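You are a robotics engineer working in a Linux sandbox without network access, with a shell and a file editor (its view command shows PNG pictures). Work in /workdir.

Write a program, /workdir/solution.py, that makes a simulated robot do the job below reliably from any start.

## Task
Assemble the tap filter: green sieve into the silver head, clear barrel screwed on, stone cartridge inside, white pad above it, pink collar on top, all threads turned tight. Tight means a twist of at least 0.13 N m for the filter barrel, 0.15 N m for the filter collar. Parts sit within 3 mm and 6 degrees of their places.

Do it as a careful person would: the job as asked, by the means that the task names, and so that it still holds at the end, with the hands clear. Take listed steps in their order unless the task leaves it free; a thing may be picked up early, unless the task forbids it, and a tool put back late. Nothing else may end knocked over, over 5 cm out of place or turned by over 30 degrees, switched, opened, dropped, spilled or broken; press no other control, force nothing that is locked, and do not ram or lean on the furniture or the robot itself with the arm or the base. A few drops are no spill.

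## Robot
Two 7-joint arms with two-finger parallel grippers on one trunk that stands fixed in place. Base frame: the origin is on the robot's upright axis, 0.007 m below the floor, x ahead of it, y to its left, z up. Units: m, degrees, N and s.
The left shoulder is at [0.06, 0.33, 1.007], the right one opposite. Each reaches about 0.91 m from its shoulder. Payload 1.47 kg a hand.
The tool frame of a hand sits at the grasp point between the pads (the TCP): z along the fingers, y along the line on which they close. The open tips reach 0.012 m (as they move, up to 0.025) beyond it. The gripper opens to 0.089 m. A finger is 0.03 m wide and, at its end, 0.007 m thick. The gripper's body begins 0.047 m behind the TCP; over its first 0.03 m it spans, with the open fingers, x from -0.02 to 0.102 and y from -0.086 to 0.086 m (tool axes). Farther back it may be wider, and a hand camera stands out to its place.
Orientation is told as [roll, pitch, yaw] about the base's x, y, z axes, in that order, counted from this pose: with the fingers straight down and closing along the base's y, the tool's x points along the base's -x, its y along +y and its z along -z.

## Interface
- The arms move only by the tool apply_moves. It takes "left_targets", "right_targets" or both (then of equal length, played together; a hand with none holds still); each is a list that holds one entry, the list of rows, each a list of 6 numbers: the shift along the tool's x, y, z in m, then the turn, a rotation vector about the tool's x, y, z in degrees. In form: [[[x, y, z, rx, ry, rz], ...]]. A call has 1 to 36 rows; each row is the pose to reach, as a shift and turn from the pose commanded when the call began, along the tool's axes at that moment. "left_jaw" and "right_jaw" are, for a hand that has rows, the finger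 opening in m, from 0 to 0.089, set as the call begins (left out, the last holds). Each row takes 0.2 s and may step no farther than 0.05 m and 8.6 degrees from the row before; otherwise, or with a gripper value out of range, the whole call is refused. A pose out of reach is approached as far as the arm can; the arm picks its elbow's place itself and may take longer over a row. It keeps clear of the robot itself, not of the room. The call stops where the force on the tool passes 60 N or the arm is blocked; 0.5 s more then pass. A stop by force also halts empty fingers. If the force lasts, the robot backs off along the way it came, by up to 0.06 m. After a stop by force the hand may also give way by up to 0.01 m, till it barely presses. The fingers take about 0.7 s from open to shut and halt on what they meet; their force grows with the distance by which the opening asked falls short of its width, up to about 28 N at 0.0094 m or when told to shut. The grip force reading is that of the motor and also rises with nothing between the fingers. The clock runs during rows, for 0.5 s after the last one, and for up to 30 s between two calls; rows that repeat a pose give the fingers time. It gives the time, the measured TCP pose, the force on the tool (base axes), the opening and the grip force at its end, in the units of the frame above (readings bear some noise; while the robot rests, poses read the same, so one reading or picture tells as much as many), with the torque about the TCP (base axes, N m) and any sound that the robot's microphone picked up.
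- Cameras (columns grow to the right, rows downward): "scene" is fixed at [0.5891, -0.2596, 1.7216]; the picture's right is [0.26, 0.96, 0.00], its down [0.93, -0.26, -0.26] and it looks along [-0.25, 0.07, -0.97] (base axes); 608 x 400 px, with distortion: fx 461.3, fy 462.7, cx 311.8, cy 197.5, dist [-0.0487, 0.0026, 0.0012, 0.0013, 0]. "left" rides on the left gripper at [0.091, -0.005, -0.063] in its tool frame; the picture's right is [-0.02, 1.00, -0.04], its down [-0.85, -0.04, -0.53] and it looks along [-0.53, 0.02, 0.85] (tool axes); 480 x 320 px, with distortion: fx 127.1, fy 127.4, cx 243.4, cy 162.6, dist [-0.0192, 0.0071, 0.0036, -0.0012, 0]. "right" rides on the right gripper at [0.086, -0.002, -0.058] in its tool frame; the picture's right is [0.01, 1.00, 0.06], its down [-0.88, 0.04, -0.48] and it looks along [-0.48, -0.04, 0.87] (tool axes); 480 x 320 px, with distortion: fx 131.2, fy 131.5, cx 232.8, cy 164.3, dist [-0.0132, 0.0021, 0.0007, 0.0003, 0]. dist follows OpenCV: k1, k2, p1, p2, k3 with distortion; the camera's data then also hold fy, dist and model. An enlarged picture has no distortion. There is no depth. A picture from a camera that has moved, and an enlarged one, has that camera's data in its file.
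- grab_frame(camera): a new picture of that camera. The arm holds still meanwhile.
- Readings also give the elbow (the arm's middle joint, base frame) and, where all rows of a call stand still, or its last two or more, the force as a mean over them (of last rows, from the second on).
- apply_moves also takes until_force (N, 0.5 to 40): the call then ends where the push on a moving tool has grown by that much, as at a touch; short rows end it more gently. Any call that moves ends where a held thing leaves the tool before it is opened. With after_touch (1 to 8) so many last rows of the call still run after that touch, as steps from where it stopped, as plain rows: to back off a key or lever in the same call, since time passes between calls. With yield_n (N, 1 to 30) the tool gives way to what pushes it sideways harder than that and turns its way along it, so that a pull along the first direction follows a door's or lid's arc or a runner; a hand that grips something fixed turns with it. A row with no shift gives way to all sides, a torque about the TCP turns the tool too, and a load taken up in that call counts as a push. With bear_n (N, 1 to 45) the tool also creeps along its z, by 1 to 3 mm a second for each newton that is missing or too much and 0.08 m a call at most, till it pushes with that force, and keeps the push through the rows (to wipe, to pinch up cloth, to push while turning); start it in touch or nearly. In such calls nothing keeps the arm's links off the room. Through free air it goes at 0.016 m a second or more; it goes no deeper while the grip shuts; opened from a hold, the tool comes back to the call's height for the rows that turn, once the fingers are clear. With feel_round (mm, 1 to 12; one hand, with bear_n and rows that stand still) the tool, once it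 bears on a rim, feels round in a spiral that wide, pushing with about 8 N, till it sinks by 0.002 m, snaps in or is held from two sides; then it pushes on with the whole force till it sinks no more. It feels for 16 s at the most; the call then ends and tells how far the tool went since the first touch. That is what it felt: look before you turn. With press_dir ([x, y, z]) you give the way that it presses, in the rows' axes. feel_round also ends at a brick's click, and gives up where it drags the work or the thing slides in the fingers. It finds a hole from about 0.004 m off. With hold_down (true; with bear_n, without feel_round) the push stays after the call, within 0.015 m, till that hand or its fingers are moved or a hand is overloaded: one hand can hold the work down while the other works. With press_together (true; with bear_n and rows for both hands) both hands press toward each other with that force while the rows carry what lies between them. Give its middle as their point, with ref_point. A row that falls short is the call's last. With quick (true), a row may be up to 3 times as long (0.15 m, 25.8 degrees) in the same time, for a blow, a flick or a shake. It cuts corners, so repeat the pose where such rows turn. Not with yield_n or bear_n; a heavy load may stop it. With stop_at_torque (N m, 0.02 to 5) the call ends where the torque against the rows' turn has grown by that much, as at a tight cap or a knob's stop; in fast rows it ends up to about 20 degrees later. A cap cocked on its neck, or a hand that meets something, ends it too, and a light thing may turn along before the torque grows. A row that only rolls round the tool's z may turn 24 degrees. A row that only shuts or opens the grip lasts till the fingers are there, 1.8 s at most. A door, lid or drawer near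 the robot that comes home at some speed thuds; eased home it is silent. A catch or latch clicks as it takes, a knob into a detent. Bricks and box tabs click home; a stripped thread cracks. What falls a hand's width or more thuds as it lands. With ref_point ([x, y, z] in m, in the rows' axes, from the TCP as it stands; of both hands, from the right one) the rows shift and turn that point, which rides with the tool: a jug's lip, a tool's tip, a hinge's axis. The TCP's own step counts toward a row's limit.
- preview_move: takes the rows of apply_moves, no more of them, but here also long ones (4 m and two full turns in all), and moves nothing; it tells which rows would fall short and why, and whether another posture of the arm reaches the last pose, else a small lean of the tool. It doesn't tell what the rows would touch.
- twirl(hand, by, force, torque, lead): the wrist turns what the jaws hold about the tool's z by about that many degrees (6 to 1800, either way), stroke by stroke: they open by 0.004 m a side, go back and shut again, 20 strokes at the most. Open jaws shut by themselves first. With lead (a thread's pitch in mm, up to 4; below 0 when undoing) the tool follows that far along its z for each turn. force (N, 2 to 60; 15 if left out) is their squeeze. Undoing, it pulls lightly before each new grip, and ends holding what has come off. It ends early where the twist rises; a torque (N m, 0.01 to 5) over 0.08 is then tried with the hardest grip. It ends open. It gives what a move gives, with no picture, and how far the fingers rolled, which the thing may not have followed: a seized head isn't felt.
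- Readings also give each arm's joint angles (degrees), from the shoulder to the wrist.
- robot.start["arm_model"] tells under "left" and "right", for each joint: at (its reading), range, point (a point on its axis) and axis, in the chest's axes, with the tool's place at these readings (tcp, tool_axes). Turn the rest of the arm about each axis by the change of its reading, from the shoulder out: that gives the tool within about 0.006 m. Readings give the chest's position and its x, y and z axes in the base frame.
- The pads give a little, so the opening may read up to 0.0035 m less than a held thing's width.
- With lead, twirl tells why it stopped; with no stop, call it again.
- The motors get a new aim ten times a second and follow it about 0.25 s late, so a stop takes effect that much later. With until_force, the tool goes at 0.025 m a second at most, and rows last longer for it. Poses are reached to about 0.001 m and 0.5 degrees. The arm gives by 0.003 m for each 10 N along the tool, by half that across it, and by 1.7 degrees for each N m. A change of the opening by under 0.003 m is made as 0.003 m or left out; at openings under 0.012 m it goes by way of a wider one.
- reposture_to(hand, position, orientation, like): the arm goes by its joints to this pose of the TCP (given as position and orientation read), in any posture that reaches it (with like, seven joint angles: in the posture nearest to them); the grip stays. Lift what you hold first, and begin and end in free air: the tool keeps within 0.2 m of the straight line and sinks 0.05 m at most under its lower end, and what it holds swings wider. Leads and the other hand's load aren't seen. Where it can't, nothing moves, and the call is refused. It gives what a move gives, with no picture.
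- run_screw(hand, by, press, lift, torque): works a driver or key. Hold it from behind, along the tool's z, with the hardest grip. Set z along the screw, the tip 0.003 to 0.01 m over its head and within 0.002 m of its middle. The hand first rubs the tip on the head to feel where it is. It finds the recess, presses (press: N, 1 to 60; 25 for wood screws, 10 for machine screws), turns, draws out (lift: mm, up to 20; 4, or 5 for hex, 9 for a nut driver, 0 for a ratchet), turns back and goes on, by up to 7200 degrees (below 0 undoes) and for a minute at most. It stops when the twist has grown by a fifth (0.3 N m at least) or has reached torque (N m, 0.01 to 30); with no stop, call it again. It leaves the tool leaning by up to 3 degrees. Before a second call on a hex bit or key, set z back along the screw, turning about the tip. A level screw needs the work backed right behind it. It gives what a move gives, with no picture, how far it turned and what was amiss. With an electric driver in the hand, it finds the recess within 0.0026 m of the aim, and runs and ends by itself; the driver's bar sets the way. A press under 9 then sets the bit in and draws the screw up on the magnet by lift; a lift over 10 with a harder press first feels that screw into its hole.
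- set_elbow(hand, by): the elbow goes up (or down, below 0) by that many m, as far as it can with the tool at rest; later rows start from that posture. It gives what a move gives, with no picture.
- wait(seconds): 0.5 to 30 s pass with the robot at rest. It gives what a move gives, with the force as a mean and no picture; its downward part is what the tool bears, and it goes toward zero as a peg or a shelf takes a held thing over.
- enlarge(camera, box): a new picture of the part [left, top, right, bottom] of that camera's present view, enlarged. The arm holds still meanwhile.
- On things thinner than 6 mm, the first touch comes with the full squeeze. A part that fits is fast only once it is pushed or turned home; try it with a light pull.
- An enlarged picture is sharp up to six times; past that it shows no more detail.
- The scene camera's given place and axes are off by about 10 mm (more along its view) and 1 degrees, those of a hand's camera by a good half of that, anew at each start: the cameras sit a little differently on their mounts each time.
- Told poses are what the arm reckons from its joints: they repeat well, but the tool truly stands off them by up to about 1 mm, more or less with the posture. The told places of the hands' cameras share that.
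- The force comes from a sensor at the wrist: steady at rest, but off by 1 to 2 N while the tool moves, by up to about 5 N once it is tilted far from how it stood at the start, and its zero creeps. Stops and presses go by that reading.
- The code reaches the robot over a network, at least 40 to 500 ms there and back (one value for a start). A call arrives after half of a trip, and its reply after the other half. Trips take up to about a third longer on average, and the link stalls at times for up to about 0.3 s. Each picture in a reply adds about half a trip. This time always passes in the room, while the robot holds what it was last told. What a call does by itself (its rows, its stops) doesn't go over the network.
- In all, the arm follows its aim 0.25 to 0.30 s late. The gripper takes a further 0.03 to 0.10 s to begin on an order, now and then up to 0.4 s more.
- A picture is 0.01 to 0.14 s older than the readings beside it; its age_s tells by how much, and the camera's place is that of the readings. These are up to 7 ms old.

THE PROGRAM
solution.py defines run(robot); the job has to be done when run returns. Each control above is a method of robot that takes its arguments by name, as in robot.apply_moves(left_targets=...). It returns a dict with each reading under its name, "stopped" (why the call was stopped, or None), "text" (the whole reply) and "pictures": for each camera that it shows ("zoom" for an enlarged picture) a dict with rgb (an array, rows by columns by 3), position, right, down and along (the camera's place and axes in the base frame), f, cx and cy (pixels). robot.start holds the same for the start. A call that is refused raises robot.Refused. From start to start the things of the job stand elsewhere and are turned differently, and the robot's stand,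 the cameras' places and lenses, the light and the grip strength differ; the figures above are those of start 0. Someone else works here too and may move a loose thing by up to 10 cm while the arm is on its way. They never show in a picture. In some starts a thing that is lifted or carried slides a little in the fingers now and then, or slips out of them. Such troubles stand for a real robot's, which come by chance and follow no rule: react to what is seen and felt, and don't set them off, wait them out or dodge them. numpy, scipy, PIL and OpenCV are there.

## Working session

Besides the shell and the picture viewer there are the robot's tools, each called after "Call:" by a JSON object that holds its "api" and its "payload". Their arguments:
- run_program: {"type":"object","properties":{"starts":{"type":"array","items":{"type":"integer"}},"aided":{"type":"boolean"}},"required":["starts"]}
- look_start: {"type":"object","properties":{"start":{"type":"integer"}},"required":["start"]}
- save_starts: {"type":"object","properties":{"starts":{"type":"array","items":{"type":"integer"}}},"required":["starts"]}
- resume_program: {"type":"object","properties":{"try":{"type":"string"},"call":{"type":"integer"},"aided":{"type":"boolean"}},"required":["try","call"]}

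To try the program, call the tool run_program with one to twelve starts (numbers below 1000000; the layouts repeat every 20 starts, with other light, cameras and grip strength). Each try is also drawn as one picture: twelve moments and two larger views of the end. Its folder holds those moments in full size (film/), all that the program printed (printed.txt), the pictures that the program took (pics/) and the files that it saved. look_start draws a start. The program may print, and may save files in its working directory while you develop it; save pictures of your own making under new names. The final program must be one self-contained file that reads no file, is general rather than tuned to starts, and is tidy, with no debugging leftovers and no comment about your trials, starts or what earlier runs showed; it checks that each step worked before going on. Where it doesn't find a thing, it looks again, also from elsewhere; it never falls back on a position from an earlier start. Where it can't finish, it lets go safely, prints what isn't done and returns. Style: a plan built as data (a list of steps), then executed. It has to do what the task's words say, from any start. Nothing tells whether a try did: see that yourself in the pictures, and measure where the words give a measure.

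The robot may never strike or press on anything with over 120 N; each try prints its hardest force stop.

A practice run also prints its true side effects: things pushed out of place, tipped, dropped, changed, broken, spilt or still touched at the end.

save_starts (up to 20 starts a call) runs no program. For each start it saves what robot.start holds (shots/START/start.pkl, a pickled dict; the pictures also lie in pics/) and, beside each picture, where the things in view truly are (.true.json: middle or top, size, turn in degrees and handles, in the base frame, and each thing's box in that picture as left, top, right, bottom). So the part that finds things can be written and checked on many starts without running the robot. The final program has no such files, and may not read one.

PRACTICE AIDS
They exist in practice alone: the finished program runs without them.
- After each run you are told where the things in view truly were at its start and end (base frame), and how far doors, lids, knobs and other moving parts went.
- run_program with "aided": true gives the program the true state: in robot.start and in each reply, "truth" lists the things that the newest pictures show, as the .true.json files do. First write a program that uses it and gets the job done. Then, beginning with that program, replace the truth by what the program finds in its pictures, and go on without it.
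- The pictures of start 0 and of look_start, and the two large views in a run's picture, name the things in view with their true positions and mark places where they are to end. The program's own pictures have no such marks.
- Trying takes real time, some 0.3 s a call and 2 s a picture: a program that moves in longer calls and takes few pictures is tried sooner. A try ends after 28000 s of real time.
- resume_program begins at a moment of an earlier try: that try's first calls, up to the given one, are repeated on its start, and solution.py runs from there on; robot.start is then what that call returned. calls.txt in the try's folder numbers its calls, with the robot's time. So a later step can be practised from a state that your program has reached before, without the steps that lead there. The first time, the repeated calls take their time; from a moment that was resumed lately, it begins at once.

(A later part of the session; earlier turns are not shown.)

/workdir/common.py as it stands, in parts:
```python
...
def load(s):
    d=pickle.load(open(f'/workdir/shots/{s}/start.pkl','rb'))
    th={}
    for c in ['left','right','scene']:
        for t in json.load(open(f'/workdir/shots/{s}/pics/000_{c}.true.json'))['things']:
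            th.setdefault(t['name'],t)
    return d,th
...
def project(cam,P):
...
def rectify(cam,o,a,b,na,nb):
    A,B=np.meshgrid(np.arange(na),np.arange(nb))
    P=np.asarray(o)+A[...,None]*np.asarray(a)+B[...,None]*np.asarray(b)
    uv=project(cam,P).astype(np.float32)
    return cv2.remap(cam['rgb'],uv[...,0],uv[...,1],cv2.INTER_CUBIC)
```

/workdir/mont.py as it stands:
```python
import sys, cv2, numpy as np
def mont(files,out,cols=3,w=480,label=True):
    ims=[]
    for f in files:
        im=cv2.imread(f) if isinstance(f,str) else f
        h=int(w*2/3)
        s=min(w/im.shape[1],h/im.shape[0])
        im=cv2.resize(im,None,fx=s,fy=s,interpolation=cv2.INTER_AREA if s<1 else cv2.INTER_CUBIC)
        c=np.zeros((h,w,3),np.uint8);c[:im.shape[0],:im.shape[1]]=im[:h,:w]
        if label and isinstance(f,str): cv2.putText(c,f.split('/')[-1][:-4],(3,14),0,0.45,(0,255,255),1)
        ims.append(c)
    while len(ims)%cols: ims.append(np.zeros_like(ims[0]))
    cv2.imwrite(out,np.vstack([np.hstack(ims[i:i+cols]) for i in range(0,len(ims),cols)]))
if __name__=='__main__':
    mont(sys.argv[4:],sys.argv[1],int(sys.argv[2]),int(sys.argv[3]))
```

Call:
{"api": "run_program", "payload": {"starts": [20,21,23,24,26,27,29,30,33,34,35,38], "aided": true}}

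```text
start 20: the program ran to its end; ended at 48 s after 33 calls; force stops 0; side effects: none; picture: runs/010_start20/film.png
truly, at the start (base frame, m): filter head middle [0.377, -0.393, 0.77], turned -4.0 degrees; filter sieve middle [0.29, -0.438, 0.767], turned 91.0 degrees; stone cartridge middle [0.485, -0.142, 0.774], turned 43.0 degrees; filter pad middle [0.598, -0.332, 0.763], turned 31.0 degrees; filter barrel middle [0.403, -0.054, 0.784], turned -112.0 degrees; filter collar middle [0.34, -0.301, 0.77], turned -56.0 degrees; dial middle [0.615, -0.03, 0.805], turned to -0.0 degrees (shut 0.0, open 355.0); measuring jug middle [0.629, -0.194, 0.83], turned -115.0 degrees; kitchen timer middle [0.615, -0.03, 0.774], turned -76.0 degrees; kitchen scale middle [0.572, 0.138, 0.766], turned -50.0 degrees
truly, at the end (base frame, m): filter head middle [0.377, -0.393, 0.77], turned -4.0 degrees; filter sieve middle [0.29, -0.438, 0.767], turned 91.0 degrees; stone cartridge middle [0.485, -0.142, 0.774], turned 43.0 degrees; filter pad middle [0.598, -0.332, 0.763], turned 31.0 degrees; filter barrel middle [0.403, -0.053, 0.784], turned -112.0 degrees; filter collar middle [0.34, -0.301, 0.77], turned -56.0 degrees; kitchen scale tare button middle [0.542, 0.041, 0.776], slid to -0.0 (shut 0.0, open 0.002); dial middle [0.615, -0.03, 0.805], turned to -0.0 degrees (shut 0.0, open 355.0); kitchen timer middle [0.615, -0.03, 0.774], turned -76.0 degrees; measuring jug middle [0.629, -0.194, 0.83], turned -115.0 degrees; kitchen scale middle [0.572, 0.138, 0.766], turned -50.0 degrees; top drawer middle [0.456, 0.206, 0.627], slid to 0.0 (shut 0.0, open 0.38)
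truly, parts that move: dial turns from 0 (shut) to 355 (open) degrees: -0 at the start, -0 to -0 on the way, -0 at the end; kitchen scale tare button slides from 0 (shut) to 2 (open) mm: -0 at the start, -0 to -0 on the way, -0 at the end; top drawer slides from 0 (shut) to 380 (open) mm: 0 at the start, 0 to 0 on the way, 0 at the end; food cupboard door turns from 0 (shut) to 88 (open) degrees: 0 at the start, 0 to 0 on the way, 0 at the end; middle drawer slides from 0 (shut) to 380 (open) mm: 0 at the start, 0 to 0 on the way, 0 at the end
done barrel
[]

start 21: the program ran to its end; ended at 62 s after 49 calls; force stops 0; side effects: none; picture: runs/010_start21/film.png
truly, at the start (base frame, m): filter head middle [0.651, -0.027, 0.77], turned 16.0 degrees; filter sieve middle [0.699, 0.114, 0.768], turned 161.0 degrees; stone cartridge middle [0.578, 0.128, 0.774], turned -36.0 degrees; filter pad middle [0.909, 0.144, 0.763], turned -138.0 degrees; filter barrel middle [0.672, -0.137, 0.785], turned 105.0 degrees; filter collar middle [0.471, 0.174, 0.771], turned -17.0 degrees; dial middle [0.639, 0.298, 0.806], turned to 0.0 degrees (shut 0.0, open 355.0); kitchen timer middle [0.639, 0.298, 0.775], turned -60.0 degrees; kitchen scale tare button middle [0.441, 0.435, 0.777], slid to -0.0 (shut 0.0, open 0.002); kitchen scale middle [0.526, 0.492, 0.767], turned -89.0 degrees; measuring jug middle [0.8, 0.254, 0.83], turned -32.0 degrees
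truly, at the end (base frame, m): filter head middle [0.651, -0.027, 0.77], turned 16.0 degrees; filter sieve middle [0.699, 0.114, 0.768], turned 161.0 degrees; stone cartridge middle [0.579, 0.127, 0.774], turned -37.0 degrees; filter pad middle [0.909, 0.144, 0.763], turned -138.0 degrees; filter barrel middle [0.672, -0.137, 0.785], turned 105.0 degrees; filter collar middle [0.472, 0.174, 0.771], turned -17.0 degrees; dial middle [0.639, 0.298, 0.806], turned to 0.0 degrees (shut 0.0, open 355.0); kitchen timer middle [0.639, 0.298, 0.775], turned -60.0 degrees; kitchen scale tare button middle [0.441, 0.435, 0.777], slid to -0.0 (shut 0.0, open 0.002); measuring jug middle [0.8, 0.254, 0.83], turned -32.0 degrees; kitchen scale middle [0.526, 0.492, 0.767], turned -89.0 degrees
truly, parts that move: dial turns from 0 (shut) to 355 (open) degrees: 0 at the start, 0 to 0 on the way, 0 at the end; kitchen scale tare button slides from 0 (shut) to 2 (open) mm: -0 at the start, -0 to -0 on the way, -0 at the end; rice cooker heat dial turns from 210 (shut) to 0 (open) degrees: 210 at the start, 210 to 210 on the way, 210 at the end; food cupboard door turns from 0 (shut) to 88 (open) degrees: 0 at the start, 0 to 0 on the way, 0 at the end; top drawer slides from 0 (shut) to 380 (open) mm: 0 at the start, 0 to 0 on the way, 0 at the end; middle drawer slides from 0 (shut) to 380 (open) mm: 0 at the start, 0 to 0 on the way, 0 at the end
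done cartridge
done collar
[]

start 23: the program ran to its end; ended at 91 s after 65 calls; force stops 0; side effects: none; picture: runs/010_start23/film.png
truly, at the start (base frame, m): filter head middle [0.553, 0.112, 0.769], turned 63.0 degrees; filter sieve middle [0.601, -0.261, 0.767], turned 49.0 degrees; stone cartridge middle [0.448, -0.351, 0.773], turned -84.0 degrees; filter pad middle [0.509, -0.083, 0.762], turned 91.0 degrees; filter barrel middle [0.413, -0.229, 0.784], turned 120.0 degrees; filter collar middle [0.479, -0.018, 0.77], turned 162.0 degrees; dial middle [0.655, -0.024, 0.805], turned to 0.0 degrees (shut 0.0, open 355.0); kitchen timer middle [0.655, -0.024, 0.774], turned -71.0 degrees; kitchen scale middle [0.715, 0.225, 0.766], turned -139.0 degrees; measuring jug middle [0.696, -0.159, 0.829], turned -39.0 degrees; top drawer middle [0.578, 0.215, 0.627], slid to 0.0 (shut 0.0, open 0.38)
truly, at the end (base frame, m): filter head middle [0.553, 0.112, 0.769], turned 62.0 degrees; filter sieve middle [0.601, -0.261, 0.767], turned 49.0 degrees; stone cartridge middle [0.448, -0.351, 0.773], turned -84.0 degrees; filter pad middle [0.497, -0.082, 0.762], turned 65.0 degrees; filter barrel middle [0.413, -0.229, 0.784], turned 120.0 degrees; filter collar middle [0.479, -0.017, 0.77], turned 161.0 degrees; dial middle [0.655, -0.024, 0.805], turned to 0.0 degrees (shut 0.0, open 355.0); kitchen scale tare button middle [0.617, 0.254, 0.776], slid to -0.0 (shut 0.0, open 0.002); kitchen timer middle [0.655, -0.024, 0.774], turned -71.0 degrees; kitchen scale middle [0.715, 0.225, 0.766], turned -139.0 degrees; measuring jug middle [0.696, -0.159, 0.829], turned -39.0 degrees; top drawer middle [0.578, 0.215, 0.627],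 slid to 0.0 (shut 0.0, open 0.38)
truly, parts that move: dial turns from 0 (shut) to 355 (open) degrees: 0 at the start, 0 to 0 on the way, 0 at the end; top drawer slides from 0 (shut) to 380 (open) mm: 0 at the start, 0 to 0 on the way, 0 at the end; food cupboard door turns from 0 (shut) to 88 (open) degrees: 0 at the start, 0 to 0 on the way, 0 at the end; kitchen scale tare button slides from 0 (shut) to 2 (open) mm: -0 at the start, -0 to -0 on the way, -0 at the end; middle drawer slides from 0 (shut) to 380 (open) mm: 68.3 at the start, 68.3 to 68.3 on the way, 68.3 at the end
pad lift [-0.5  2.4 20.1] tilt 58 gap 0.0184 lift 0.1 None
pad carry [-0.5  2.2 20. ] tilt 58 gap 0.0184 lift 0.1 None
pad back [-1.4  2.2 20.3] tilt 58 gap 0.0184 lift 0.1 None
done pad
done collar
done head
[]

start 24: the program ran to its end; ended at 64 s after 49 calls; force stops 0; side effects: none; picture: runs/010_start24/film.png
truly, at the start (base frame, m): filter head middle [0.598, -0.181, 0.752], turned 126.0 degrees; filter sieve middle [0.451, -0.128, 0.75], turned 116.0 degrees; stone cartridge middle [0.547, -0.289, 0.756], turned -3.0 degrees; filter pad middle [0.473, -0.325, 0.745], turned -117.0 degrees; filter barrel middle [0.617, 0.001, 0.766], turned -74.0 degrees; filter collar middle [0.49, -0.491, 0.752], turned -160.0 degrees; kitchen scale tare button middle [0.633, 0.2, 0.759], slid to -0.0 (shut 0.0, open 0.002); dial middle [0.743, -0.042, 0.788], turned to 0.0 degrees (shut 0.0, open 355.0); kitchen timer middle [0.743, -0.042, 0.757], turned -117.0 degrees; kitchen scale middle [0.734, 0.185, 0.749], turned -131.0 degrees; top drawer middle [0.603, 0.162, 0.61], slid to 0.0 (shut 0.0, open 0.38)
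truly, at the end (base frame, m): filter head middle [0.598, -0.181, 0.752], turned 126.0 degrees; filter sieve middle [0.452, -0.128, 0.75], turned 117.0 degrees; stone cartridge middle [0.547, -0.289, 0.756], turned -3.0 degrees; filter pad middle [0.473, -0.325, 0.745], turned -117.0 degrees; filter barrel middle [0.618, 0.001, 0.766], turned -74.0 degrees; filter collar middle [0.49, -0.491, 0.752], turned -160.0 degrees; dial middle [0.743, -0.042, 0.788], turned to 0.0 degrees (shut 0.0, open 355.0); kitchen timer middle [0.743, -0.042, 0.757], turned -117.0 degrees; kitchen scale tare button middle [0.633, 0.2, 0.759], slid to -0.0 (shut 0.0, open 0.002); kitchen scale middle [0.734, 0.185, 0.749], turned -131.0 degrees; measuring jug middle [0.837, -0.252, 0.813], turned -133.0 degrees; top drawer middle [0.603, 0.162, 0.61], slid to 0.0 (shut 0.0, open 0.38)
truly, parts that move: kitchen scale tare button slides from 0 (shut) to 2 (open) mm: -0 at the start, -0 to -0 on the way, -0 at the end; dial turns from 0 (shut) to 355 (open) degrees: 0 at the start, 0 to 0 on the way, 0 at the end; top drawer slides from 0 (shut) to 380 (open) mm: 0 at the start, 0 to 0 on the way, 0 at the end; food cupboard door turns from 0 (shut) to 88 (open) degrees: 0 at the start, 0 to 0 on the way, 0 at the end; middle drawer slides from 0 (shut) to 380 (open) mm: 54.6 at the start, 54.6 to 54.6 on the way, 54.6 at the end
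done sieve
done barrel
[]

start 26: the program ran to its end; ended at 121 s after 97 calls; force stops 0; side effects: none; picture: runs/010_start26/film.png
truly, at the start (base frame, m): filter head middle [0.644, 0.165, 0.753], turned -54.0 degrees; filter sieve middle [0.46, 0.121, 0.751], turned -179.0 degrees; stone cartridge middle [0.536, 0.029, 0.757], turned -126.0 degrees; filter pad middle [0.526, -0.113, 0.746], turned 86.0 degrees; filter barrel middle [0.513, 0.128, 0.767], turned 155.0 degrees; filter collar middle [0.663, -0.05, 0.754], turned 60.0 degrees; kitchen scale tare button middle [0.59, 0.341, 0.76], slid to -0.0 (shut 0.0, open 0.002); kitchen scale middle [0.69, 0.365, 0.75], turned -109.0 degrees; measuring jug middle [0.8, -0.074, 0.813], turned -87.0 degrees; top drawer middle [0.55, 0.339, 0.611], slid to 0.0267 (shut 0.0, open 0.38); dial middle [0.819, 0.153, 0.789], turned to 0.0 degrees (shut 0.0, open 355.0); kitchen timer middle [0.819, 0.153, 0.758], turned -53.0 degrees
truly, at the end (base frame, m): filter head middle [0.645, 0.165, 0.753], turned -54.0 degrees; stone cartridge middle [0.537, 0.028, 0.757], turned -127.0 degrees; filter pad middle [0.517, -0.112, 0.746], turned 63.0 degrees; filter barrel middle [0.513, 0.128, 0.767], turned 154.0 degrees; filter collar middle [0.663, -0.05, 0.754], turned 60.0 degrees; dial middle [0.819, 0.153, 0.789], turned to 0.0 degrees (shut 0.0, open 355.0); kitchen timer middle [0.819, 0.153, 0.758], turned -53.0 degrees; kitchen scale tare button middle [0.59, 0.341, 0.76], slid to -0.0 (shut 0.0, open 0.002); kitchen scale middle [0.69, 0.365, 0.75], turned -109.0 degrees; measuring jug middle [0.8, -0.074, 0.813], turned -87.0 degrees; top drawer middle [0.55, 0.339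, 0.611], slid to 0.0267 (shut 0.0, open 0.38)
truly, parts that move: kitchen scale tare button slides from 0 (shut) to 2 (open) mm: -0 at the start, -0 to -0 on the way, -0 at the end; top drawer slides from 0 (shut) to 380 (open) mm: 26.7 at the start, 26.7 to 26.7 on the way, 26.7 at the end; dial turns from 0 (shut) to 355 (open) degrees: 0 at the start, 0 to 0 on the way, 0 at the end; food cupboard door turns from 0 (shut) to 88 (open) degrees: 0 at the start, 0 to 0 on the way, 0 at the end; rice cooker heat dial turns from 210 (shut) to 0 (open) degrees: 210 at the start, 210 to 210 on the way, 210 at the end
done sieve
done barrel
done cartridge
pad lift [-1.1  2.6 19.9] tilt 47 gap 0.0203 lift 0.1 None
pad carry [-1.1  2.8 19.8] tilt 47 gap 0.0203 lift 0.1 None
pad back [-0.5  3.1 20.3] tilt 47 gap 0.0203 lift 0.1 None
done pad
done head
[]

start 27: the program ran to its end; ended at 111 s after 82 calls; force stops 0; side effects: none; picture: runs/010_start27/film.png
truly, at the start (base frame, m): filter head middle [0.558, 0.04, 0.757], turned 33.0 degrees; filter sieve middle [0.478, 0.073, 0.755], turned -144.0 degrees; stone cartridge middle [0.534, -0.178, 0.761], turned 41.0 degrees; filter pad middle [0.526, -0.048, 0.751], turned 107.0 degrees; filter barrel middle [0.437, -0.183, 0.77], turned 112.0 degrees; filter collar middle [0.657, -0.294, 0.758], turned 36.0 degrees; kitchen scale tare button middle [0.582, 0.181, 0.765], slid to -0.0 (shut 0.0, open 0.002); dial middle [0.71, 0.041, 0.794], turned to 0.0 degrees (shut 0.0, open 355.0); kitchen scale middle [0.617, 0.276, 0.755], turned -53.0 degrees; kitchen timer middle [0.71, 0.041, 0.764], turned -51.0 degrees; measuring jug middle [0.743, -0.108, 0.819], turned -68.0 degrees
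truly, at the end (base frame, m): filter head middle [0.558, 0.039, 0.757], turned 33.0 degrees; filter sieve middle [0.479, 0.072, 0.755], turned -144.0 degrees; stone cartridge middle [0.534, -0.178, 0.761], turned 41.0 degrees; filter pad middle [0.526, -0.047, 0.751], turned 93.0 degrees; filter barrel middle [0.457, -0.099, 0.77], turned 110.0 degrees; filter collar middle [0.657, -0.294, 0.758], turned 36.0 degrees; dial middle [0.71, 0.041, 0.794], turned to 0.0 degrees (shut 0.0, open 355.0); kitchen scale tare button middle [0.582, 0.181, 0.765], slid to -0.0 (shut 0.0, open 0.002); kitchen timer middle [0.71, 0.041, 0.764], turned -51.0 degrees; measuring jug middle [0.743, -0.108, 0.819], turned -68.0 degrees; kitchen scale middle [0.617, 0.276, 0.755], turned -53.0 degrees; top drawer middle [0.498, 0.269, 0.616], slid to 0.0 (shut 0.0, open 0.38); rice cooker heat dial middle [0.854, -0.199, 0.8], turned to 210.0 degrees (shut 210.0, open 0.0)
truly, parts that move: kitchen scale tare button slides from 0 (shut) to 2 (open) mm: -0 at the start, -0 to -0 on the way, -0 at the end; dial turns from 0 (shut) to 355 (open) degrees: 0 at the start, 0 to 0 on the way, 0 at the end; top drawer slides from 0 (shut) to 380 (open) mm: 0 at the start, 0 to 0 on the way, 0 at the end; food cupboard door turns from 0 (shut) to 88 (open) degrees: 0 at the start, 0 to 0 on the way, 0 at the end; rice cooker heat dial turns from 210 (shut) to 0 (open) degrees: 210 at the start, 210 to 210 on the way, 210 at the end
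done sieve
MOVED barrel [ 0.437 -0.183  0.77 ] [ 0.457 -0.098  0.77 ]
done barrel
pad lift [ 1.  -1.1 14.9] tilt 4 gap 0.0244 lift 0.1 None
pad carry [ 1.3 -0.5 14.6] tilt 4 gap 0.0244 lift 0.1 None
pad back [ 1.8 -1.3 14.8] tilt 4 gap 0.0244 lift 0.099 None
done pad
done head
[]

start 29: the program ran to its end; ended at 98 s after 66 calls; force stops 0; side effects: none; picture: runs/010_start29/film.png
truly, at the start (base frame, m): filter head middle [0.464, -0.389, 0.771], turned 101.0 degrees; filter sieve middle [0.549, -0.152, 0.769], turned 3.0 degrees; stone cartridge middle [0.493, 0.01, 0.775], turned -131.0 degrees; filter pad middle [0.731, -0.436, 0.764], turned 70.0 degrees; filter barrel middle [0.624, -0.057, 0.786], turned -178.0 degrees; filter collar middle [0.466, -0.071, 0.772], turned -52.0 degrees; kitchen scale tare button middle [0.648, 0.124, 0.778], slid to -0.0 (shut 0.0, open 0.002); dial middle [0.69, 0.002, 0.806], turned to 0.0 degrees (shut 0.0, open 355.0); kitchen timer middle [0.69, 0.002, 0.776], turned -75.0 degrees
truly, at the end (base frame, m): filter head middle [0.464, -0.389, 0.771], turned 101.0 degrees; filter sieve middle [0.549, -0.152, 0.769], turned 3.0 degrees; stone cartridge middle [0.494, 0.009, 0.775], turned -131.0 degrees; filter pad middle [0.731, -0.436, 0.764], turned 70.0 degrees; filter barrel middle [0.58, 0.028, 0.786], turned -172.0 degrees; filter collar middle [0.466, -0.071, 0.772], turned -52.0 degrees; dial middle [0.69, 0.002, 0.806], turned to 0.0 degrees (shut 0.0, open 355.0); kitchen timer middle [0.69, 0.002, 0.776], turned -75.0 degrees; kitchen scale tare button middle [0.648, 0.124, 0.778], slid to -0.0 (shut 0.0, open 0.002); measuring jug middle [0.8, -0.171, 0.831], turned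 -106.0 degrees; kitchen scale middle [0.686, 0.218, 0.768], turned -55.0 degrees
truly, parts that move: kitchen scale tare button slides from 0 (shut) to 2 (open) mm: -0 at the start, -0 to -0 on the way, -0 at the end; dial turns from 0 (shut) to 355 (open) degrees: 0 at the start, 0 to 0 on the way, 0 at the end; rice cooker heat dial turns from 210 (shut) to 0 (open) degrees: 210 at the start, 210 to 210 on the way, 210 at the end; top drawer slides from 0 (shut) to 380 (open) mm: 0 at the start, 0 to 0 on the way, 0 at the end; food cupboard door turns from 0 (shut) to 88 (open) degrees: 0 at the start, 0 to 0 on the way, 0 at the end
MOVED barrel [ 0.624 -0.057  0.786] [0.579 0.028 0.786]
done barrel
done cartridge
done collar
[]

start 30: the program ran to its end; ended at 64 s after 43 calls; force stops 0; side effects: none; picture: runs/010_start30/film.png
truly, at the start (base frame, m): filter head middle [0.503, -0.077, 0.768], turned 68.0 degrees; filter sieve middle [0.475, -0.338, 0.766], turned -8.0 degrees; stone cartridge middle [0.472, -0.216, 0.772], turned -42.0 degrees; filter pad middle [0.335, -0.409, 0.761], turned 69.0 degrees; filter barrel middle [0.427, -0.037, 0.782], turned -16.0 degrees; filter collar middle [0.543, -0.258, 0.768], turned -50.0 degrees; kitchen scale tare button middle [0.594, 0.066, 0.775], slid to -0.0 (shut 0.0, open 0.002); measuring jug middle [0.662, -0.283, 0.828], turned -145.0 degrees; kitchen scale middle [0.66, 0.144, 0.765], turned -73.0 degrees; dial middle [0.704, -0.122, 0.803], turned to 0.0 degrees (shut 0.0, open 355.0); kitchen timer middle [0.704, -0.122, 0.773], turned -122.0 degrees; top drawer middle [0.529, 0.148, 0.625], slid to 0.0 (shut 0.0, open 0.38); rice cooker heat dial middle [0.764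, -0.392, 0.807], turned to 210.0 degrees (shut 210.0, open 0.0)
truly, at the end (base frame, m): filter head middle [0.493, -0.083, 0.768], turned 63.0 degrees; filter sieve middle [0.475, -0.338, 0.766], turned -8.0 degrees; stone cartridge middle [0.472, -0.216, 0.772], turned -42.0 degrees; filter pad middle [0.335, -0.409, 0.761], turned 69.0 degrees; filter barrel middle [0.427, -0.037, 0.782], turned -17.0 degrees; filter collar middle [0.543, -0.258, 0.768], turned -50.0 degrees; kitchen scale tare button middle [0.594, 0.066, 0.775], slid to -0.0 (shut 0.0, open 0.002); dial middle [0.704, -0.122, 0.803], turned to 0.0 degrees (shut 0.0, open 355.0); kitchen timer middle [0.704, -0.122, 0.773], turned -122.0 degrees; measuring jug middle [0.662, -0.283, 0.828], turned -145.0 degrees; kitchen scale middle [0.66, 0.144, 0.765], turned -73.0 degrees; top drawer middle [0.529, 0.148, 0.625], slid to 0.0 (shut 0.0, open 0.38); rice cooker heat dial middle [0.764, -0.392, 0.807], turned to 210.0 degrees (shut 210.0, open 0.0)
truly, parts that move: kitchen scale tare button slides from 0 (shut) to 2 (open) mm: -0 at the start, -0 to -0 on the way, -0 at the end; dial turns from 0 (shut) to 355 (open) degrees: 0 at the start, 0 to 0 on the way, 0 at the end; top drawer slides from 0 (shut) to 380 (open) mm: 0 at the start, 0 to 0 on the way, 0 at the end; rice cooker heat dial turns from 210 (shut) to 0 (open) degrees: 210 at the start, 210 to 210 on the way, 210 at the end; middle drawer slides from 0 (shut) to 380 (open) mm: 32.9 at the start, 32.9 to 32.9 on the way, 32.9 at the end
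done barrel
head lift [ -9.9  -6.3 -99.6] tilt 0 gap 0.0 lift 0.1 stopped in row 7 (left hand): the held thing left the tool; the commanded pose is now the measured one
done head
[('go', 'left', 59.4, [0.5029, -0.0767, 0.8836], 0.0, 'stopped in row 7 (left hand): the held thing left the tool; the commanded pose is now the measured one', ['stopped in row 7 (left hand): the held thing left the tool; the commanded pose is now the measured one'])]

start 33: the program ran to its end; ended at 71 s after 49 calls; force stops 0; side effects: none; picture: runs/010_start33/film.png
truly, at the start (base frame, m): filter head middle [0.626, -0.178, 0.761], turned -54.0 degrees; filter sieve middle [0.668, -0.041, 0.759], turned -113.0 degrees; stone cartridge middle [0.669, 0.114, 0.765], turned 105.0 degrees; filter pad middle [0.823, -0.303, 0.754], turned 64.0 degrees; filter barrel middle [0.549, -0.017, 0.776], turned 89.0 degrees; filter collar middle [0.615, -0.332, 0.761], turned -121.0 degrees; kitchen scale tare button middle [0.649, 0.241, 0.767], slid to -0.0 (shut 0.0, open 0.002); measuring jug middle [0.772, -0.072, 0.82], turned -106.0 degrees; kitchen scale middle [0.745, 0.277, 0.757], turned -102.0 degrees; dial middle [0.835, 0.073, 0.796], turned to 0.0 degrees (shut 0.0, open 355.0)
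truly, at the end (base frame, m): filter head middle [0.626, -0.178, 0.761], turned -54.0 degrees; filter sieve middle [0.668, -0.041, 0.759], turned -113.0 degrees; stone cartridge middle [0.669, 0.114, 0.765], turned 106.0 degrees; filter pad middle [0.823, -0.303, 0.754], turned 64.0 degrees; filter barrel middle [0.549, -0.017, 0.776], turned 90.0 degrees; filter collar middle [0.615, -0.332, 0.761], turned -121.0 degrees; kitchen scale tare button middle [0.649, 0.241, 0.767], slid to -0.0 (shut 0.0, open 0.002); dial middle [0.835, 0.073, 0.796], turned to 0.0 degrees (shut 0.0, open 355.0); measuring jug middle [0.772, -0.072, 0.82], turned -106.0 degrees; kitchen timer middle [0.835, 0.073, 0.765], turned -114.0 degrees; kitchen scale middle [0.745, 0.277, 0.757], turned -102.0 degrees; top drawer middle [0.623, 0.311, 0.618], slid to 0.0 (shut 0.0, open 0.38)
truly, parts that move: kitchen scale tare button slides from 0 (shut) to 2 (open) mm: -0 at the start, -0 to -0 on the way, -0 at the end; dial turns from 0 (shut) to 355 (open) degrees: 0 at the start, 0 to 0 on the way, 0 at the end; top drawer slides from 0 (shut) to 380 (open) mm: 0 at the start, 0 to 0 on the way, 0 at the end; food cupboard door turns from 0 (shut) to 88 (open) degrees: 0 at the start, 0 to 0 on the way, 0 at the end; middle drawer slides from 0 (shut) to 380 (open) mm: 41.7 at the start, 41.7 to 41.7 on the way, 41.7 at the end; rice cooker heat dial turns from 210 (shut) to 0 (open) degrees: 210 at the start, 210 to 210 on the way, 210 at the end
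done barrel
done cartridge
[]

start 34: the program ran to its end; ended at 70 s after 49 calls; force stops 0; side effects: none; picture: runs/010_start34/film.png
truly, at the start (base frame, m): filter head middle [0.532, -0.293, 0.756], turned 167.0 degrees; filter sieve middle [0.609, -0.104, 0.754], turned 154.0 degrees; stone cartridge middle [0.47, -0.112, 0.76], turned -125.0 degrees; filter pad middle [0.464, -0.431, 0.749], turned 69.0 degrees; filter barrel middle [0.504, 0.009, 0.771], turned 133.0 degrees; filter collar middle [0.639, -0.258, 0.757], turned 141.0 degrees; dial middle [0.682, 0.021, 0.792], turned to -0.0 degrees (shut 0.0, open 355.0); kitchen timer middle [0.682, 0.021, 0.761], turned -126.0 degrees; kitchen scale tare button middle [0.639, 0.162, 0.763], slid to -0.0 (shut 0.0, open 0.002); measuring jug middle [0.753, -0.208, 0.816], turned -95.0 degrees; kitchen scale middle [0.734, 0.199, 0.753], turned -101.0 degrees
truly, at the end (base frame, m): filter head middle [0.532, -0.293, 0.756], turned 167.0 degrees; filter sieve middle [0.609, -0.104, 0.754], turned 154.0 degrees; stone cartridge middle [0.47, -0.112, 0.76], turned -126.0 degrees; filter pad middle [0.464, -0.431, 0.749], turned 69.0 degrees; filter barrel middle [0.505, 0.009, 0.771], turned 133.0 degrees; filter collar middle [0.639, -0.258, 0.757], turned 141.0 degrees; dial middle [0.682, 0.021, 0.792], turned to -0.0 degrees (shut 0.0, open 355.0); kitchen timer middle [0.682, 0.021, 0.761], turned -126.0 degrees; measuring jug middle [0.753, -0.208, 0.816], turned -95.0 degrees; kitchen scale tare button middle [0.639, 0.162, 0.763], slid to -0.0 (shut 0.0, open 0.002); kitchen scale middle [0.734, 0.199, 0.753], turned -101.0 degrees
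truly, parts that move: dial turns from 0 (shut) to 355 (open) degrees: -0 at the start, -0 to -0 on the way, -0 at the end; kitchen scale tare button slides from 0 (shut) to 2 (open) mm: -0 at the start, -0 to -0 on the way, -0 at the end; top drawer slides from 0 (shut) to 380 (open) mm: 0 at the start, 0 to 0 on the way, 0 at the end; food cupboard door turns from 0 (shut) to 88 (open) degrees: 0 at the start, 0 to 0 on the way, 0 at the end
done barrel
done cartridge
[]

start 35: the program ran to its end; ended at 64 s after 49 calls; force stops 0; side effects: none; picture: runs/010_start35/film.png
truly, at the start (base frame, m): filter head middle [0.547, -0.367, 0.76], turned 152.0 degrees; filter sieve middle [0.551, 0.013, 0.758], turned -112.0 degrees; stone cartridge middle [0.562, -0.222, 0.764], turned -36.0 degrees; filter pad middle [0.635, -0.238, 0.753], turned -73.0 degrees; filter barrel middle [0.452, -0.377, 0.773], turned -11.0 degrees; filter collar middle [0.539, -0.144, 0.76], turned -146.0 degrees; kitchen scale tare button middle [0.646, 0.095, 0.767], slid to -0.0 (shut 0.0, open 0.002); dial middle [0.748, -0.116, 0.796], turned to 0.0 degrees (shut 0.0, open 355.0); kitchen timer middle [0.748, -0.116, 0.766], turned -93.0 degrees; measuring jug middle [0.733, -0.263, 0.821], turned -138.0 degrees; kitchen scale middle [0.724, 0.161, 0.757], turned -82.0 degrees
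truly, at the end (base frame, m): filter head middle [0.547, -0.367, 0.76], turned 152.0 degrees; filter sieve middle [0.551, 0.013, 0.758], turned -112.0 degrees; stone cartridge middle [0.562, -0.222, 0.764], turned -36.0 degrees; filter pad middle [0.635, -0.238, 0.753], turned -73.0 degrees; filter barrel middle [0.452, -0.377, 0.773], turned -11.0 degrees; filter collar middle [0.54, -0.144, 0.76], turned -147.0 degrees; dial middle [0.748, -0.116, 0.796], turned to 0.0 degrees (shut 0.0, open 355.0); measuring jug middle [0.733, -0.263, 0.821], turned -138.0 degrees; kitchen timer middle [0.748, -0.116, 0.766], turned -93.0 degrees; kitchen scale tare button middle [0.646, 0.095, 0.767], slid to -0.0 (shut 0.0, open 0.002); kitchen scale middle [0.724, 0.161, 0.757], turned -82.0 degrees; rice cooker heat dial middle [0.858, -0.341, 0.799], turned to 210.0 degrees (shut 210.0, open 0.0)
truly, parts that move: kitchen scale tare button slides from 0 (shut) to 2 (open) mm: -0 at the start, -0 to -0 on the way, -0 at the end; dial turns from 0 (shut) to 355 (open) degrees: 0 at the start, 0 to 0 on the way, 0 at the end; top drawer slides from 0 (shut) to 380 (open) mm: 0 at the start, 0 to 0 on the way, 0 at the end; middle drawer slides from 0 (shut) to 380 (open) mm: 0 at the start, 0 to 0 on the way, 0 at the end; rice cooker heat dial turns from 210 (shut) to 0 (open) degrees: 210 at the start, 210 to 210 on the way, 210 at the end; food cupboard door turns from 0 (shut) to 88 (open) degrees: 0 at the start, 0 to 0 on the way, 0 at the end
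done sieve
done collar
[]

start 38: the program ran to its end; ended at 78 s after 49 calls; force stops 0; side effects: none; picture: runs/010_start38/film.png
truly, at the start (base frame, m): filter head middle [0.688, -0.074, 0.77], turned -30.0 degrees; filter sieve middle [0.59, 0.136, 0.768], turned -119.0 degrees; stone cartridge middle [0.683, -0.237, 0.774], turned 58.0 degrees; filter pad middle [0.786, -0.198, 0.763], turned -70.0 degrees; filter barrel middle [0.585, -0.032, 0.785], turned -44.0 degrees; filter collar middle [0.647, -0.14, 0.771], turned 6.0 degrees; kitchen scale tare button middle [0.661, 0.29, 0.777], slid to -0.0 (shut 0.0, open 0.002)
truly, at the end (base frame, m): filter head middle [0.688, -0.074, 0.77], turned -30.0 degrees; filter sieve middle [0.59, 0.136, 0.768], turned -119.0 degrees; stone cartridge middle [0.683, -0.237, 0.774], turned 58.0 degrees; filter pad middle [0.786, -0.198, 0.763], turned -70.0 degrees; filter barrel middle [0.585, -0.032, 0.785], turned -44.0 degrees; filter collar middle [0.647, -0.14, 0.771], turned 6.0 degrees; measuring jug middle [0.879, -0.051, 0.83], turned -71.0 degrees; dial middle [0.807, 0.149, 0.806], turned to 0.0 degrees (shut 0.0, open 355.0); kitchen timer middle [0.807, 0.149, 0.775], turned -74.0 degrees; kitchen scale tare button middle [0.661, 0.29, 0.777], slid to -0.0 (shut 0.0, open 0.002)
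truly, parts that move: kitchen scale tare button slides from 0 (shut) to 2 (open) mm: -0 at the start, -0 to -0 on the way, -0 at the end; dial turns from 0 (shut) to 355 (open) degrees: 0 at the start, 0 to 0 on the way, 0 at the end; top drawer slides from 0 (shut) to 380 (open) mm: 49.9 at the start, 49.9 to 49.9 on the way, 49.9 at the end; middle drawer slides from 0 (shut) to 380 (open) mm: 0 at the start, 0 to 0 on the way, 0 at the end; food cupboard door turns from 0 (shut) to 88 (open) degrees: 15.6 at the start, 15.6 to 15.6 on the way, 15.6 at the end
done sieve
done barrel
[]
```

```bash
cd /workdir; ls runs/010_start21/pics | grep png | tr '\n' ' '; python3 mont.py tmp/a.png 4 480 $(for s in 20 21 30 38; do ls runs/010_start$s/pics/*_scene.png | tail -n 1; done) $(for s in 20 21 30 38; do ls runs/010_start$s/pics/*_right.png | tail -n 1; done)
```

```text
000_left.png 000_right.png 000_scene.png 006_scene.png 007_zoom.png 008_zoom.png 009_zoom.png 010_zoom.png 011_zoom.png 012_zoom.png 013_zoom.png 014_zoom.png 015_zoom.png 017_right.png 022_left.png 023_zoom.png 028_left.png 031_left.png 033_left.png 042_left.png 043_zoom.png 048_left.png 050_left.png 053_left.png 
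```

View /workdir/tmp/a.png

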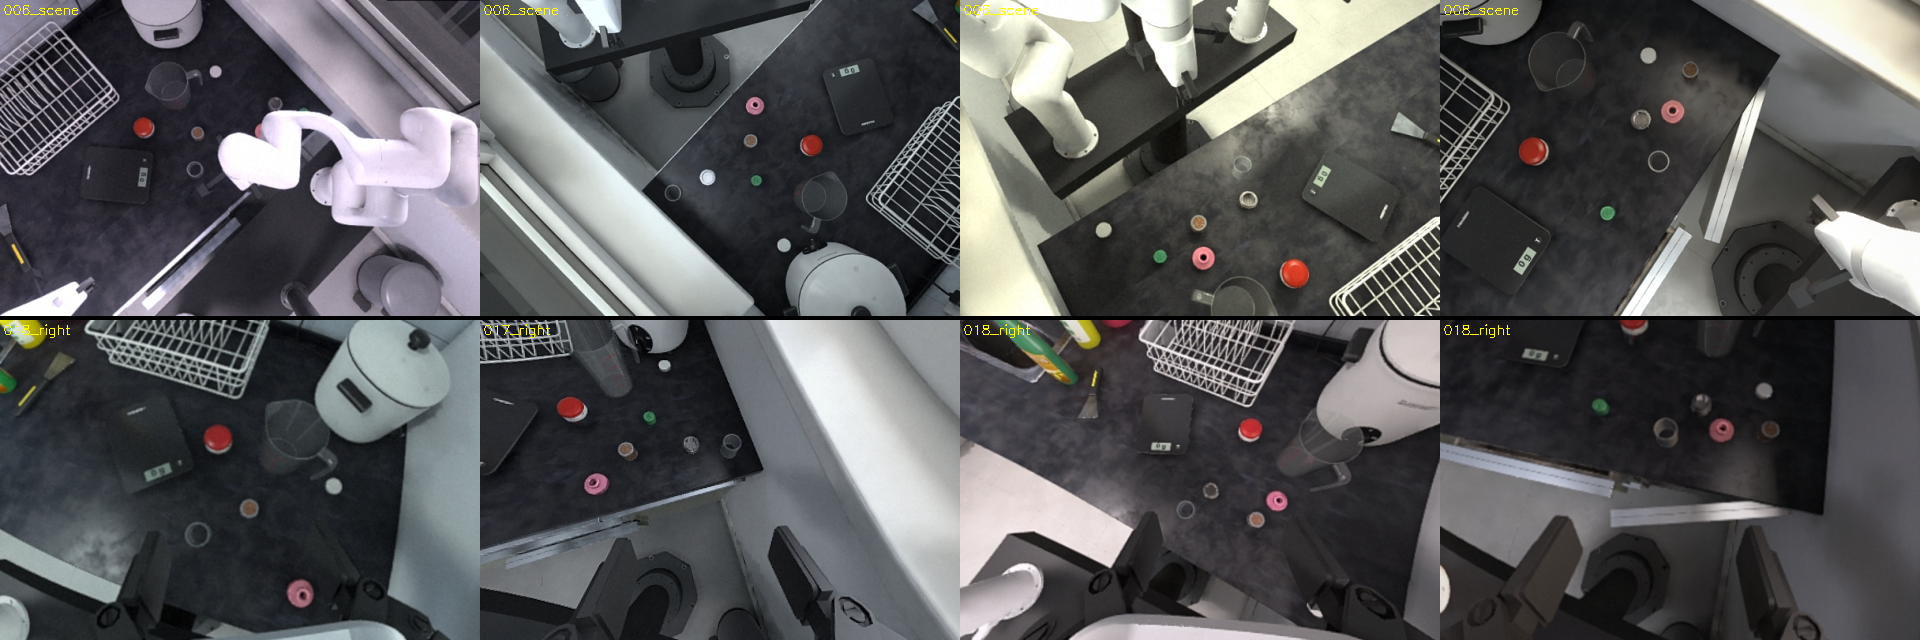

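```bash
cd /workdir; python3 - <<'EOF'
from common import *
import glob
for f in sorted(glob.glob('runs/010_start*/truth0.json')):
    T=json.load(open(f));print(f[10:17],{k:(T[k].get('pivot') or T[k]['centre'],T[k].get('axis'),T[k].get('now'),T[k].get('size'),T[k].get('foot_top_z')) for k in T if k in('drawer','door','rack','lid','cooker')})
EOF
```

```text
tart20/ {}
tart21/ {}
tart23/ {'drawer': ([0.578, 0.215, 0.627], [-1.0, 0.01, 0.0], 0.0, None, None)}
tart24/ {'drawer': ([0.603, 0.162, 0.61], [-1.0, -0.04, 0.0], 0.0, None, None)}
tart26/ {'drawer': ([0.55, 0.339, 0.611], [-0.97, -0.23, 0.0], 0.0267, None, None)}
tart27/ {}
tart29/ {}
tart30/ {'drawer': ([0.529, 0.148, 0.625], [-1.0, 0.09, 0.0], 0.0, None, None)}
tart33/ {}
tart34/ {}
tart35/ {}
tart38/ {}
```

```bash
cd /workdir; cat > tomo.py <<'EOF'
from common import *
from scipy.optimize import least_squares
import glob
PARTS=['filter head','filter sieve','filter barrel','stone cartridge','filter pad','filter collar']
def adjust(cam,d):
    c=dict(cam);M=Rot.from_rotvec(d[3:]).as_matrix()
    c['position']=cam['position']+d[:3]
    for k in('right','down','along'): c[k]=M@cam[k]
    return c
def truecam(s,name):
    d,th=load(s);cam=d['pictures'][name]
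    H,W=cam['rgb'].shape[:2]
    T=[t for t in json.load(open(f'shots/{s}/pics/000_{name}.true.json'))['things'] if t['name'] in PARTS[1:5] +PARTS[:1] and t.get('box') and t['box'][0]>1 and t['box'][1]>1 and t['box'][2]<W-2 and t['box'][3]<H-2]
    a=np.linspace(0,6.28,24)
    sp=np.array([.01]*3+[.017]*3)*(1 if name=='scene' else .5)
    def res(x):
        c=adjust(cam,x);r=[x/sp*0.5]
        for t in T:
            P=np.vstack([np.c_[t['centre'][0]+t['size'][0]/2*np.cos(a),t['centre'][1]+t['size'][0]/2*np.sin(a),a*0+z] for z in t['foot_top_z']])
            uv=project(c,P);b=np.array(t['box'])
            r.append((uv.min(0)+uv.max(0))/2-(b[:2]+b[2:])/2)
        return np.concatenate(r)
    return adjust(cam,least_squares(res,np.zeros(6),loss='soft_l1').x),len(T)
def corner(cam,z0,parts):
    r=0.002;o=np.array([0.1,-0.9,z0])
    im=rectify(cam,o,[0,r,0],[r,0,0],750,550).astype(np.float32).mean(2)
    ok=cv2.erode((im>0).astype(np.uint8),np.ones((7,7)))>0
    L=cv2.GaussianBlur(np.log(np.maximum(im,0)+10),(0,0),0.8)
    gx,gy=np.gradient(L);m=np.hypot(gx,gy)*ok
    I,J=np.nonzero(m>0.03);P=o[:2]+np.c_[I,J]*r;G=np.c_[gx[I,J],gy[I,J]]/m[I,J][:,None];w=np.minimum(m[I,J],0.15)
    best=[]
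    for th in np.radians(np.arange(-30,45,0.25)):
        u=np.array([np.cos(th),np.sin(th)]);v=np.array([-u[1],u[0]])
        pu,pv=parts@u,parts@v
        k=(G@v<-0.97)&(P@u>pu.min()-0.03)&(P@u<pu.min()+0.4)
        hv=np.convolve(np.histogram(pv.min()-P[k]@v,np.arange(0.02,0.35,r),weights=w[k])[0],[.5,1,.5],'same')
        k=(np.abs(G@u)>0.97)&(P@v>pv.min()-0.03)&(P@v<pv.min()+0.5)
        hu=np.convolve(np.histogram(pu.min()-P[k]@u,np.arange(0.02,0.25,r),weights=w[k])[0],[.5,1,.5],'same')
        best.append((hv.max()+hu.max(),th,hv,hu,pu.min(),pv.min()))
    _,th,hv,hu,pu,pv=max(best,key=lambda b:b[0])
    def first(h):
        i=np.argmax(h>0.5*h.max());i+=np.argmax(h[i:i+4]);return 0.021+i*r
    return th,pu-first(hu),pv-first(hv)
if __name__=='__main__':
    rooms={}
    for s in range(20):
        row=[]
        for k in (s,s+20):
            d,th=load(k);z0=th['filter head']['foot_top_z'][0]
            parts=np.array([th[n]['centre'][:2] for n in PARTS])
            row.append(corner(truecam(k,'scene')[0],z0,parts))
        row=np.array(row);b=row[np.argmin(row[:,2])];rooms[s]=list(b)+[z0]
        u=np.array([np.cos(b[0]),np.sin(b[0])]);v=np.array([-u[1],u[0]])
        print(s,np.degrees(row[:,0]).round(1),row[:,1].round(3),row[:,2].round(3),'shoulder-wall %.2f'%(np.array([.06,-.33])@v-b[2]),' '.join('%s(%d,%d)'%(n.split()[1][:3],(np.array(t['centre'][:2])@u-b[1])*100,(np.array(t['centre'][:2])@v-b[2])*100) for n,t in sorted(th.items()) if 'size' in t))
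    json.dump(rooms,open('rooms.json','w'))
EOF
python3 tomo.py
```

```text
0 [-2.5 -2. ] [0.244 0.244] [-0.504 -0.505] shoulder-wall 0.18 bar(16,46) col(10,21) hea(14,12) pad(36,19) sie(6,7) sca(32,66) tim(37,49) jug(39,33) car(24,37)
1 [32.5 32.5] [0.41  0.412] [-0.538 -0.546] shoulder-wall 0.24 bar(8,6) col(7,43) hea(12,17) pad(43,17) sie(23,26) sca(29,67) tim(28,45) jug(39,32) car(14,34)
2 [-0.5  0.2] [0.538 0.534] [-0.565 -0.57 ] shoulder-wall 0.24 bar(26,47) col(21,38) hea(19,31) pad(7,41) sie(16,18) car(14,42)
3 [-0.8 -0.5] [0.371 0.372] [-0.504 -0.51 ] shoulder-wall 0.18 bar(4,28) col(10,49) hea(18,62) pad(13,43) sie(23,25) sca(34,74) tim(28,49) jug(32,35) car(7,16)
4 [2.5 2.5] [0.404 0.404] [-0.595 -0.559] shoulder-wall 0.26 bar(21,56) col(6,8) hea(18,38) pad(5,24) sie(4,44) sca(33,74) tim(33,52) car(12,28)
5 [1.5 1.5] [0.528 0.526] [-0.548 -0.54 ] shoulder-wall 0.22 bar(25,42) col(6,7) hea(11,43) pad(9,25) sie(9,49) car(16,24)
6 [13.2 13.2] [0.436 0.432] [-0.528 -0.526] shoulder-wall 0.19 bar(9,53) col(19,32) hea(22,54) pad(4,29) sie(3,53) sca(31,72) tim(39,48) jug(32,27) car(9,43)
7 [7.5 8. ] [0.324 0.322] [-0.526 -0.532] shoulder-wall 0.20 bar(8,28) col(28,14) hea(23,49) pad(19,41) sie(16,53) sca(32,71) tim(38,47) jug(39,32) car(18,28)
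8 [-9.5 -9.5] [0.438 0.442] [-0.596 -0.596] shoulder-wall 0.28 bar(7,48) col(20,16) hea(18,33) pad(5,15) sie(4,40) jug(41,34) car(18,43)
9 [3.  3.2] [0.374 0.372] [-0.527 -0.53 ] shoulder-wall 0.20 bar(24,43) col(8,43) hea(6,11) pad(33,5) sie(16,34) tim(31,49) car(12,51)
10 [-5. -5.] [0.308 0.308] [-0.531 -0.537] shoulder-wall 0.21 bar(12,53) col(25,32) hea(19,50) pad(6,15) sie(19,24) sca(33,73) tim(40,47) jug(37,31) car(18,36)
11 [-12.2 -12.2] [0.369 0.366] [-0.557 -0.557] shoulder-wall 0.25 bar(16,45) col(23,38) hea(17,29) pad(25,29) sie(6,38) sca(32,68) tim(31,47) car(22,17)
12 [-14.8 -13.2] [0.431 0.421] [-0.58  -0.598] shoulder-wall 0.29 bar(10,28) col(11,36) hea(18,50) pad(18,18) sie(9,20) jug(35,29) car(20,38)
13 [8.5 8.5] [0.457 0.457] [-0.516 -0.516] shoulder-wall 0.18 bar(8,41) col(10,9) hea(13,24) pad(31,9) sie(19,37) sca(32,68) jug(29,33) car(22,53)
14 [1.5 1.2] [0.396 0.395] [-0.526 -0.524] shoulder-wall 0.19 bar(10,52) col(23,25) hea(12,21) pad(5,8) sie(21,40) sca(34,70) tim(28,52) jug(35,29) car(7,40)
15 [2.2 2.2] [0.4   0.384] [-0.585 -0.585] shoulder-wall 0.25 bar(3,19) col(13,42) hea(13,19) pad(22,32) sie(15,57) sca(32,71) tim(34,44) jug(32,29) car(15,34)
16 [12.8 12.5] [0.519 0.523] [-0.519 -0.544] shoulder-wall 0.21 bar(17,34) col(2,19) hea(8,35) pad(7,13) sie(12,24) car(10,6)
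17 [-13.5 -13.2] [0.437 0.435] [-0.535 -0.54 ] shoulder-wall 0.23 bar(14,13) col(10,41) hea(10,27) pad(41,9) sie(23,7) sca(31,73) tim(29,51) jug(32,28) car(6,52)
18 [11.2 12. ] [0.467 0.467] [-0.515 -0.531] shoulder-wall 0.20 bar(9,37) col(13,25) hea(19,31) pad(26,17) sie(13,54) car(15,15)
19 [-14. -14.] [0.458 0.46 ] [-0.559 -0.561] shoulder-wall 0.26 bar(20,47) col(13,10) hea(13,43) pad(4,33) sie(10,32) car(26,30)
```

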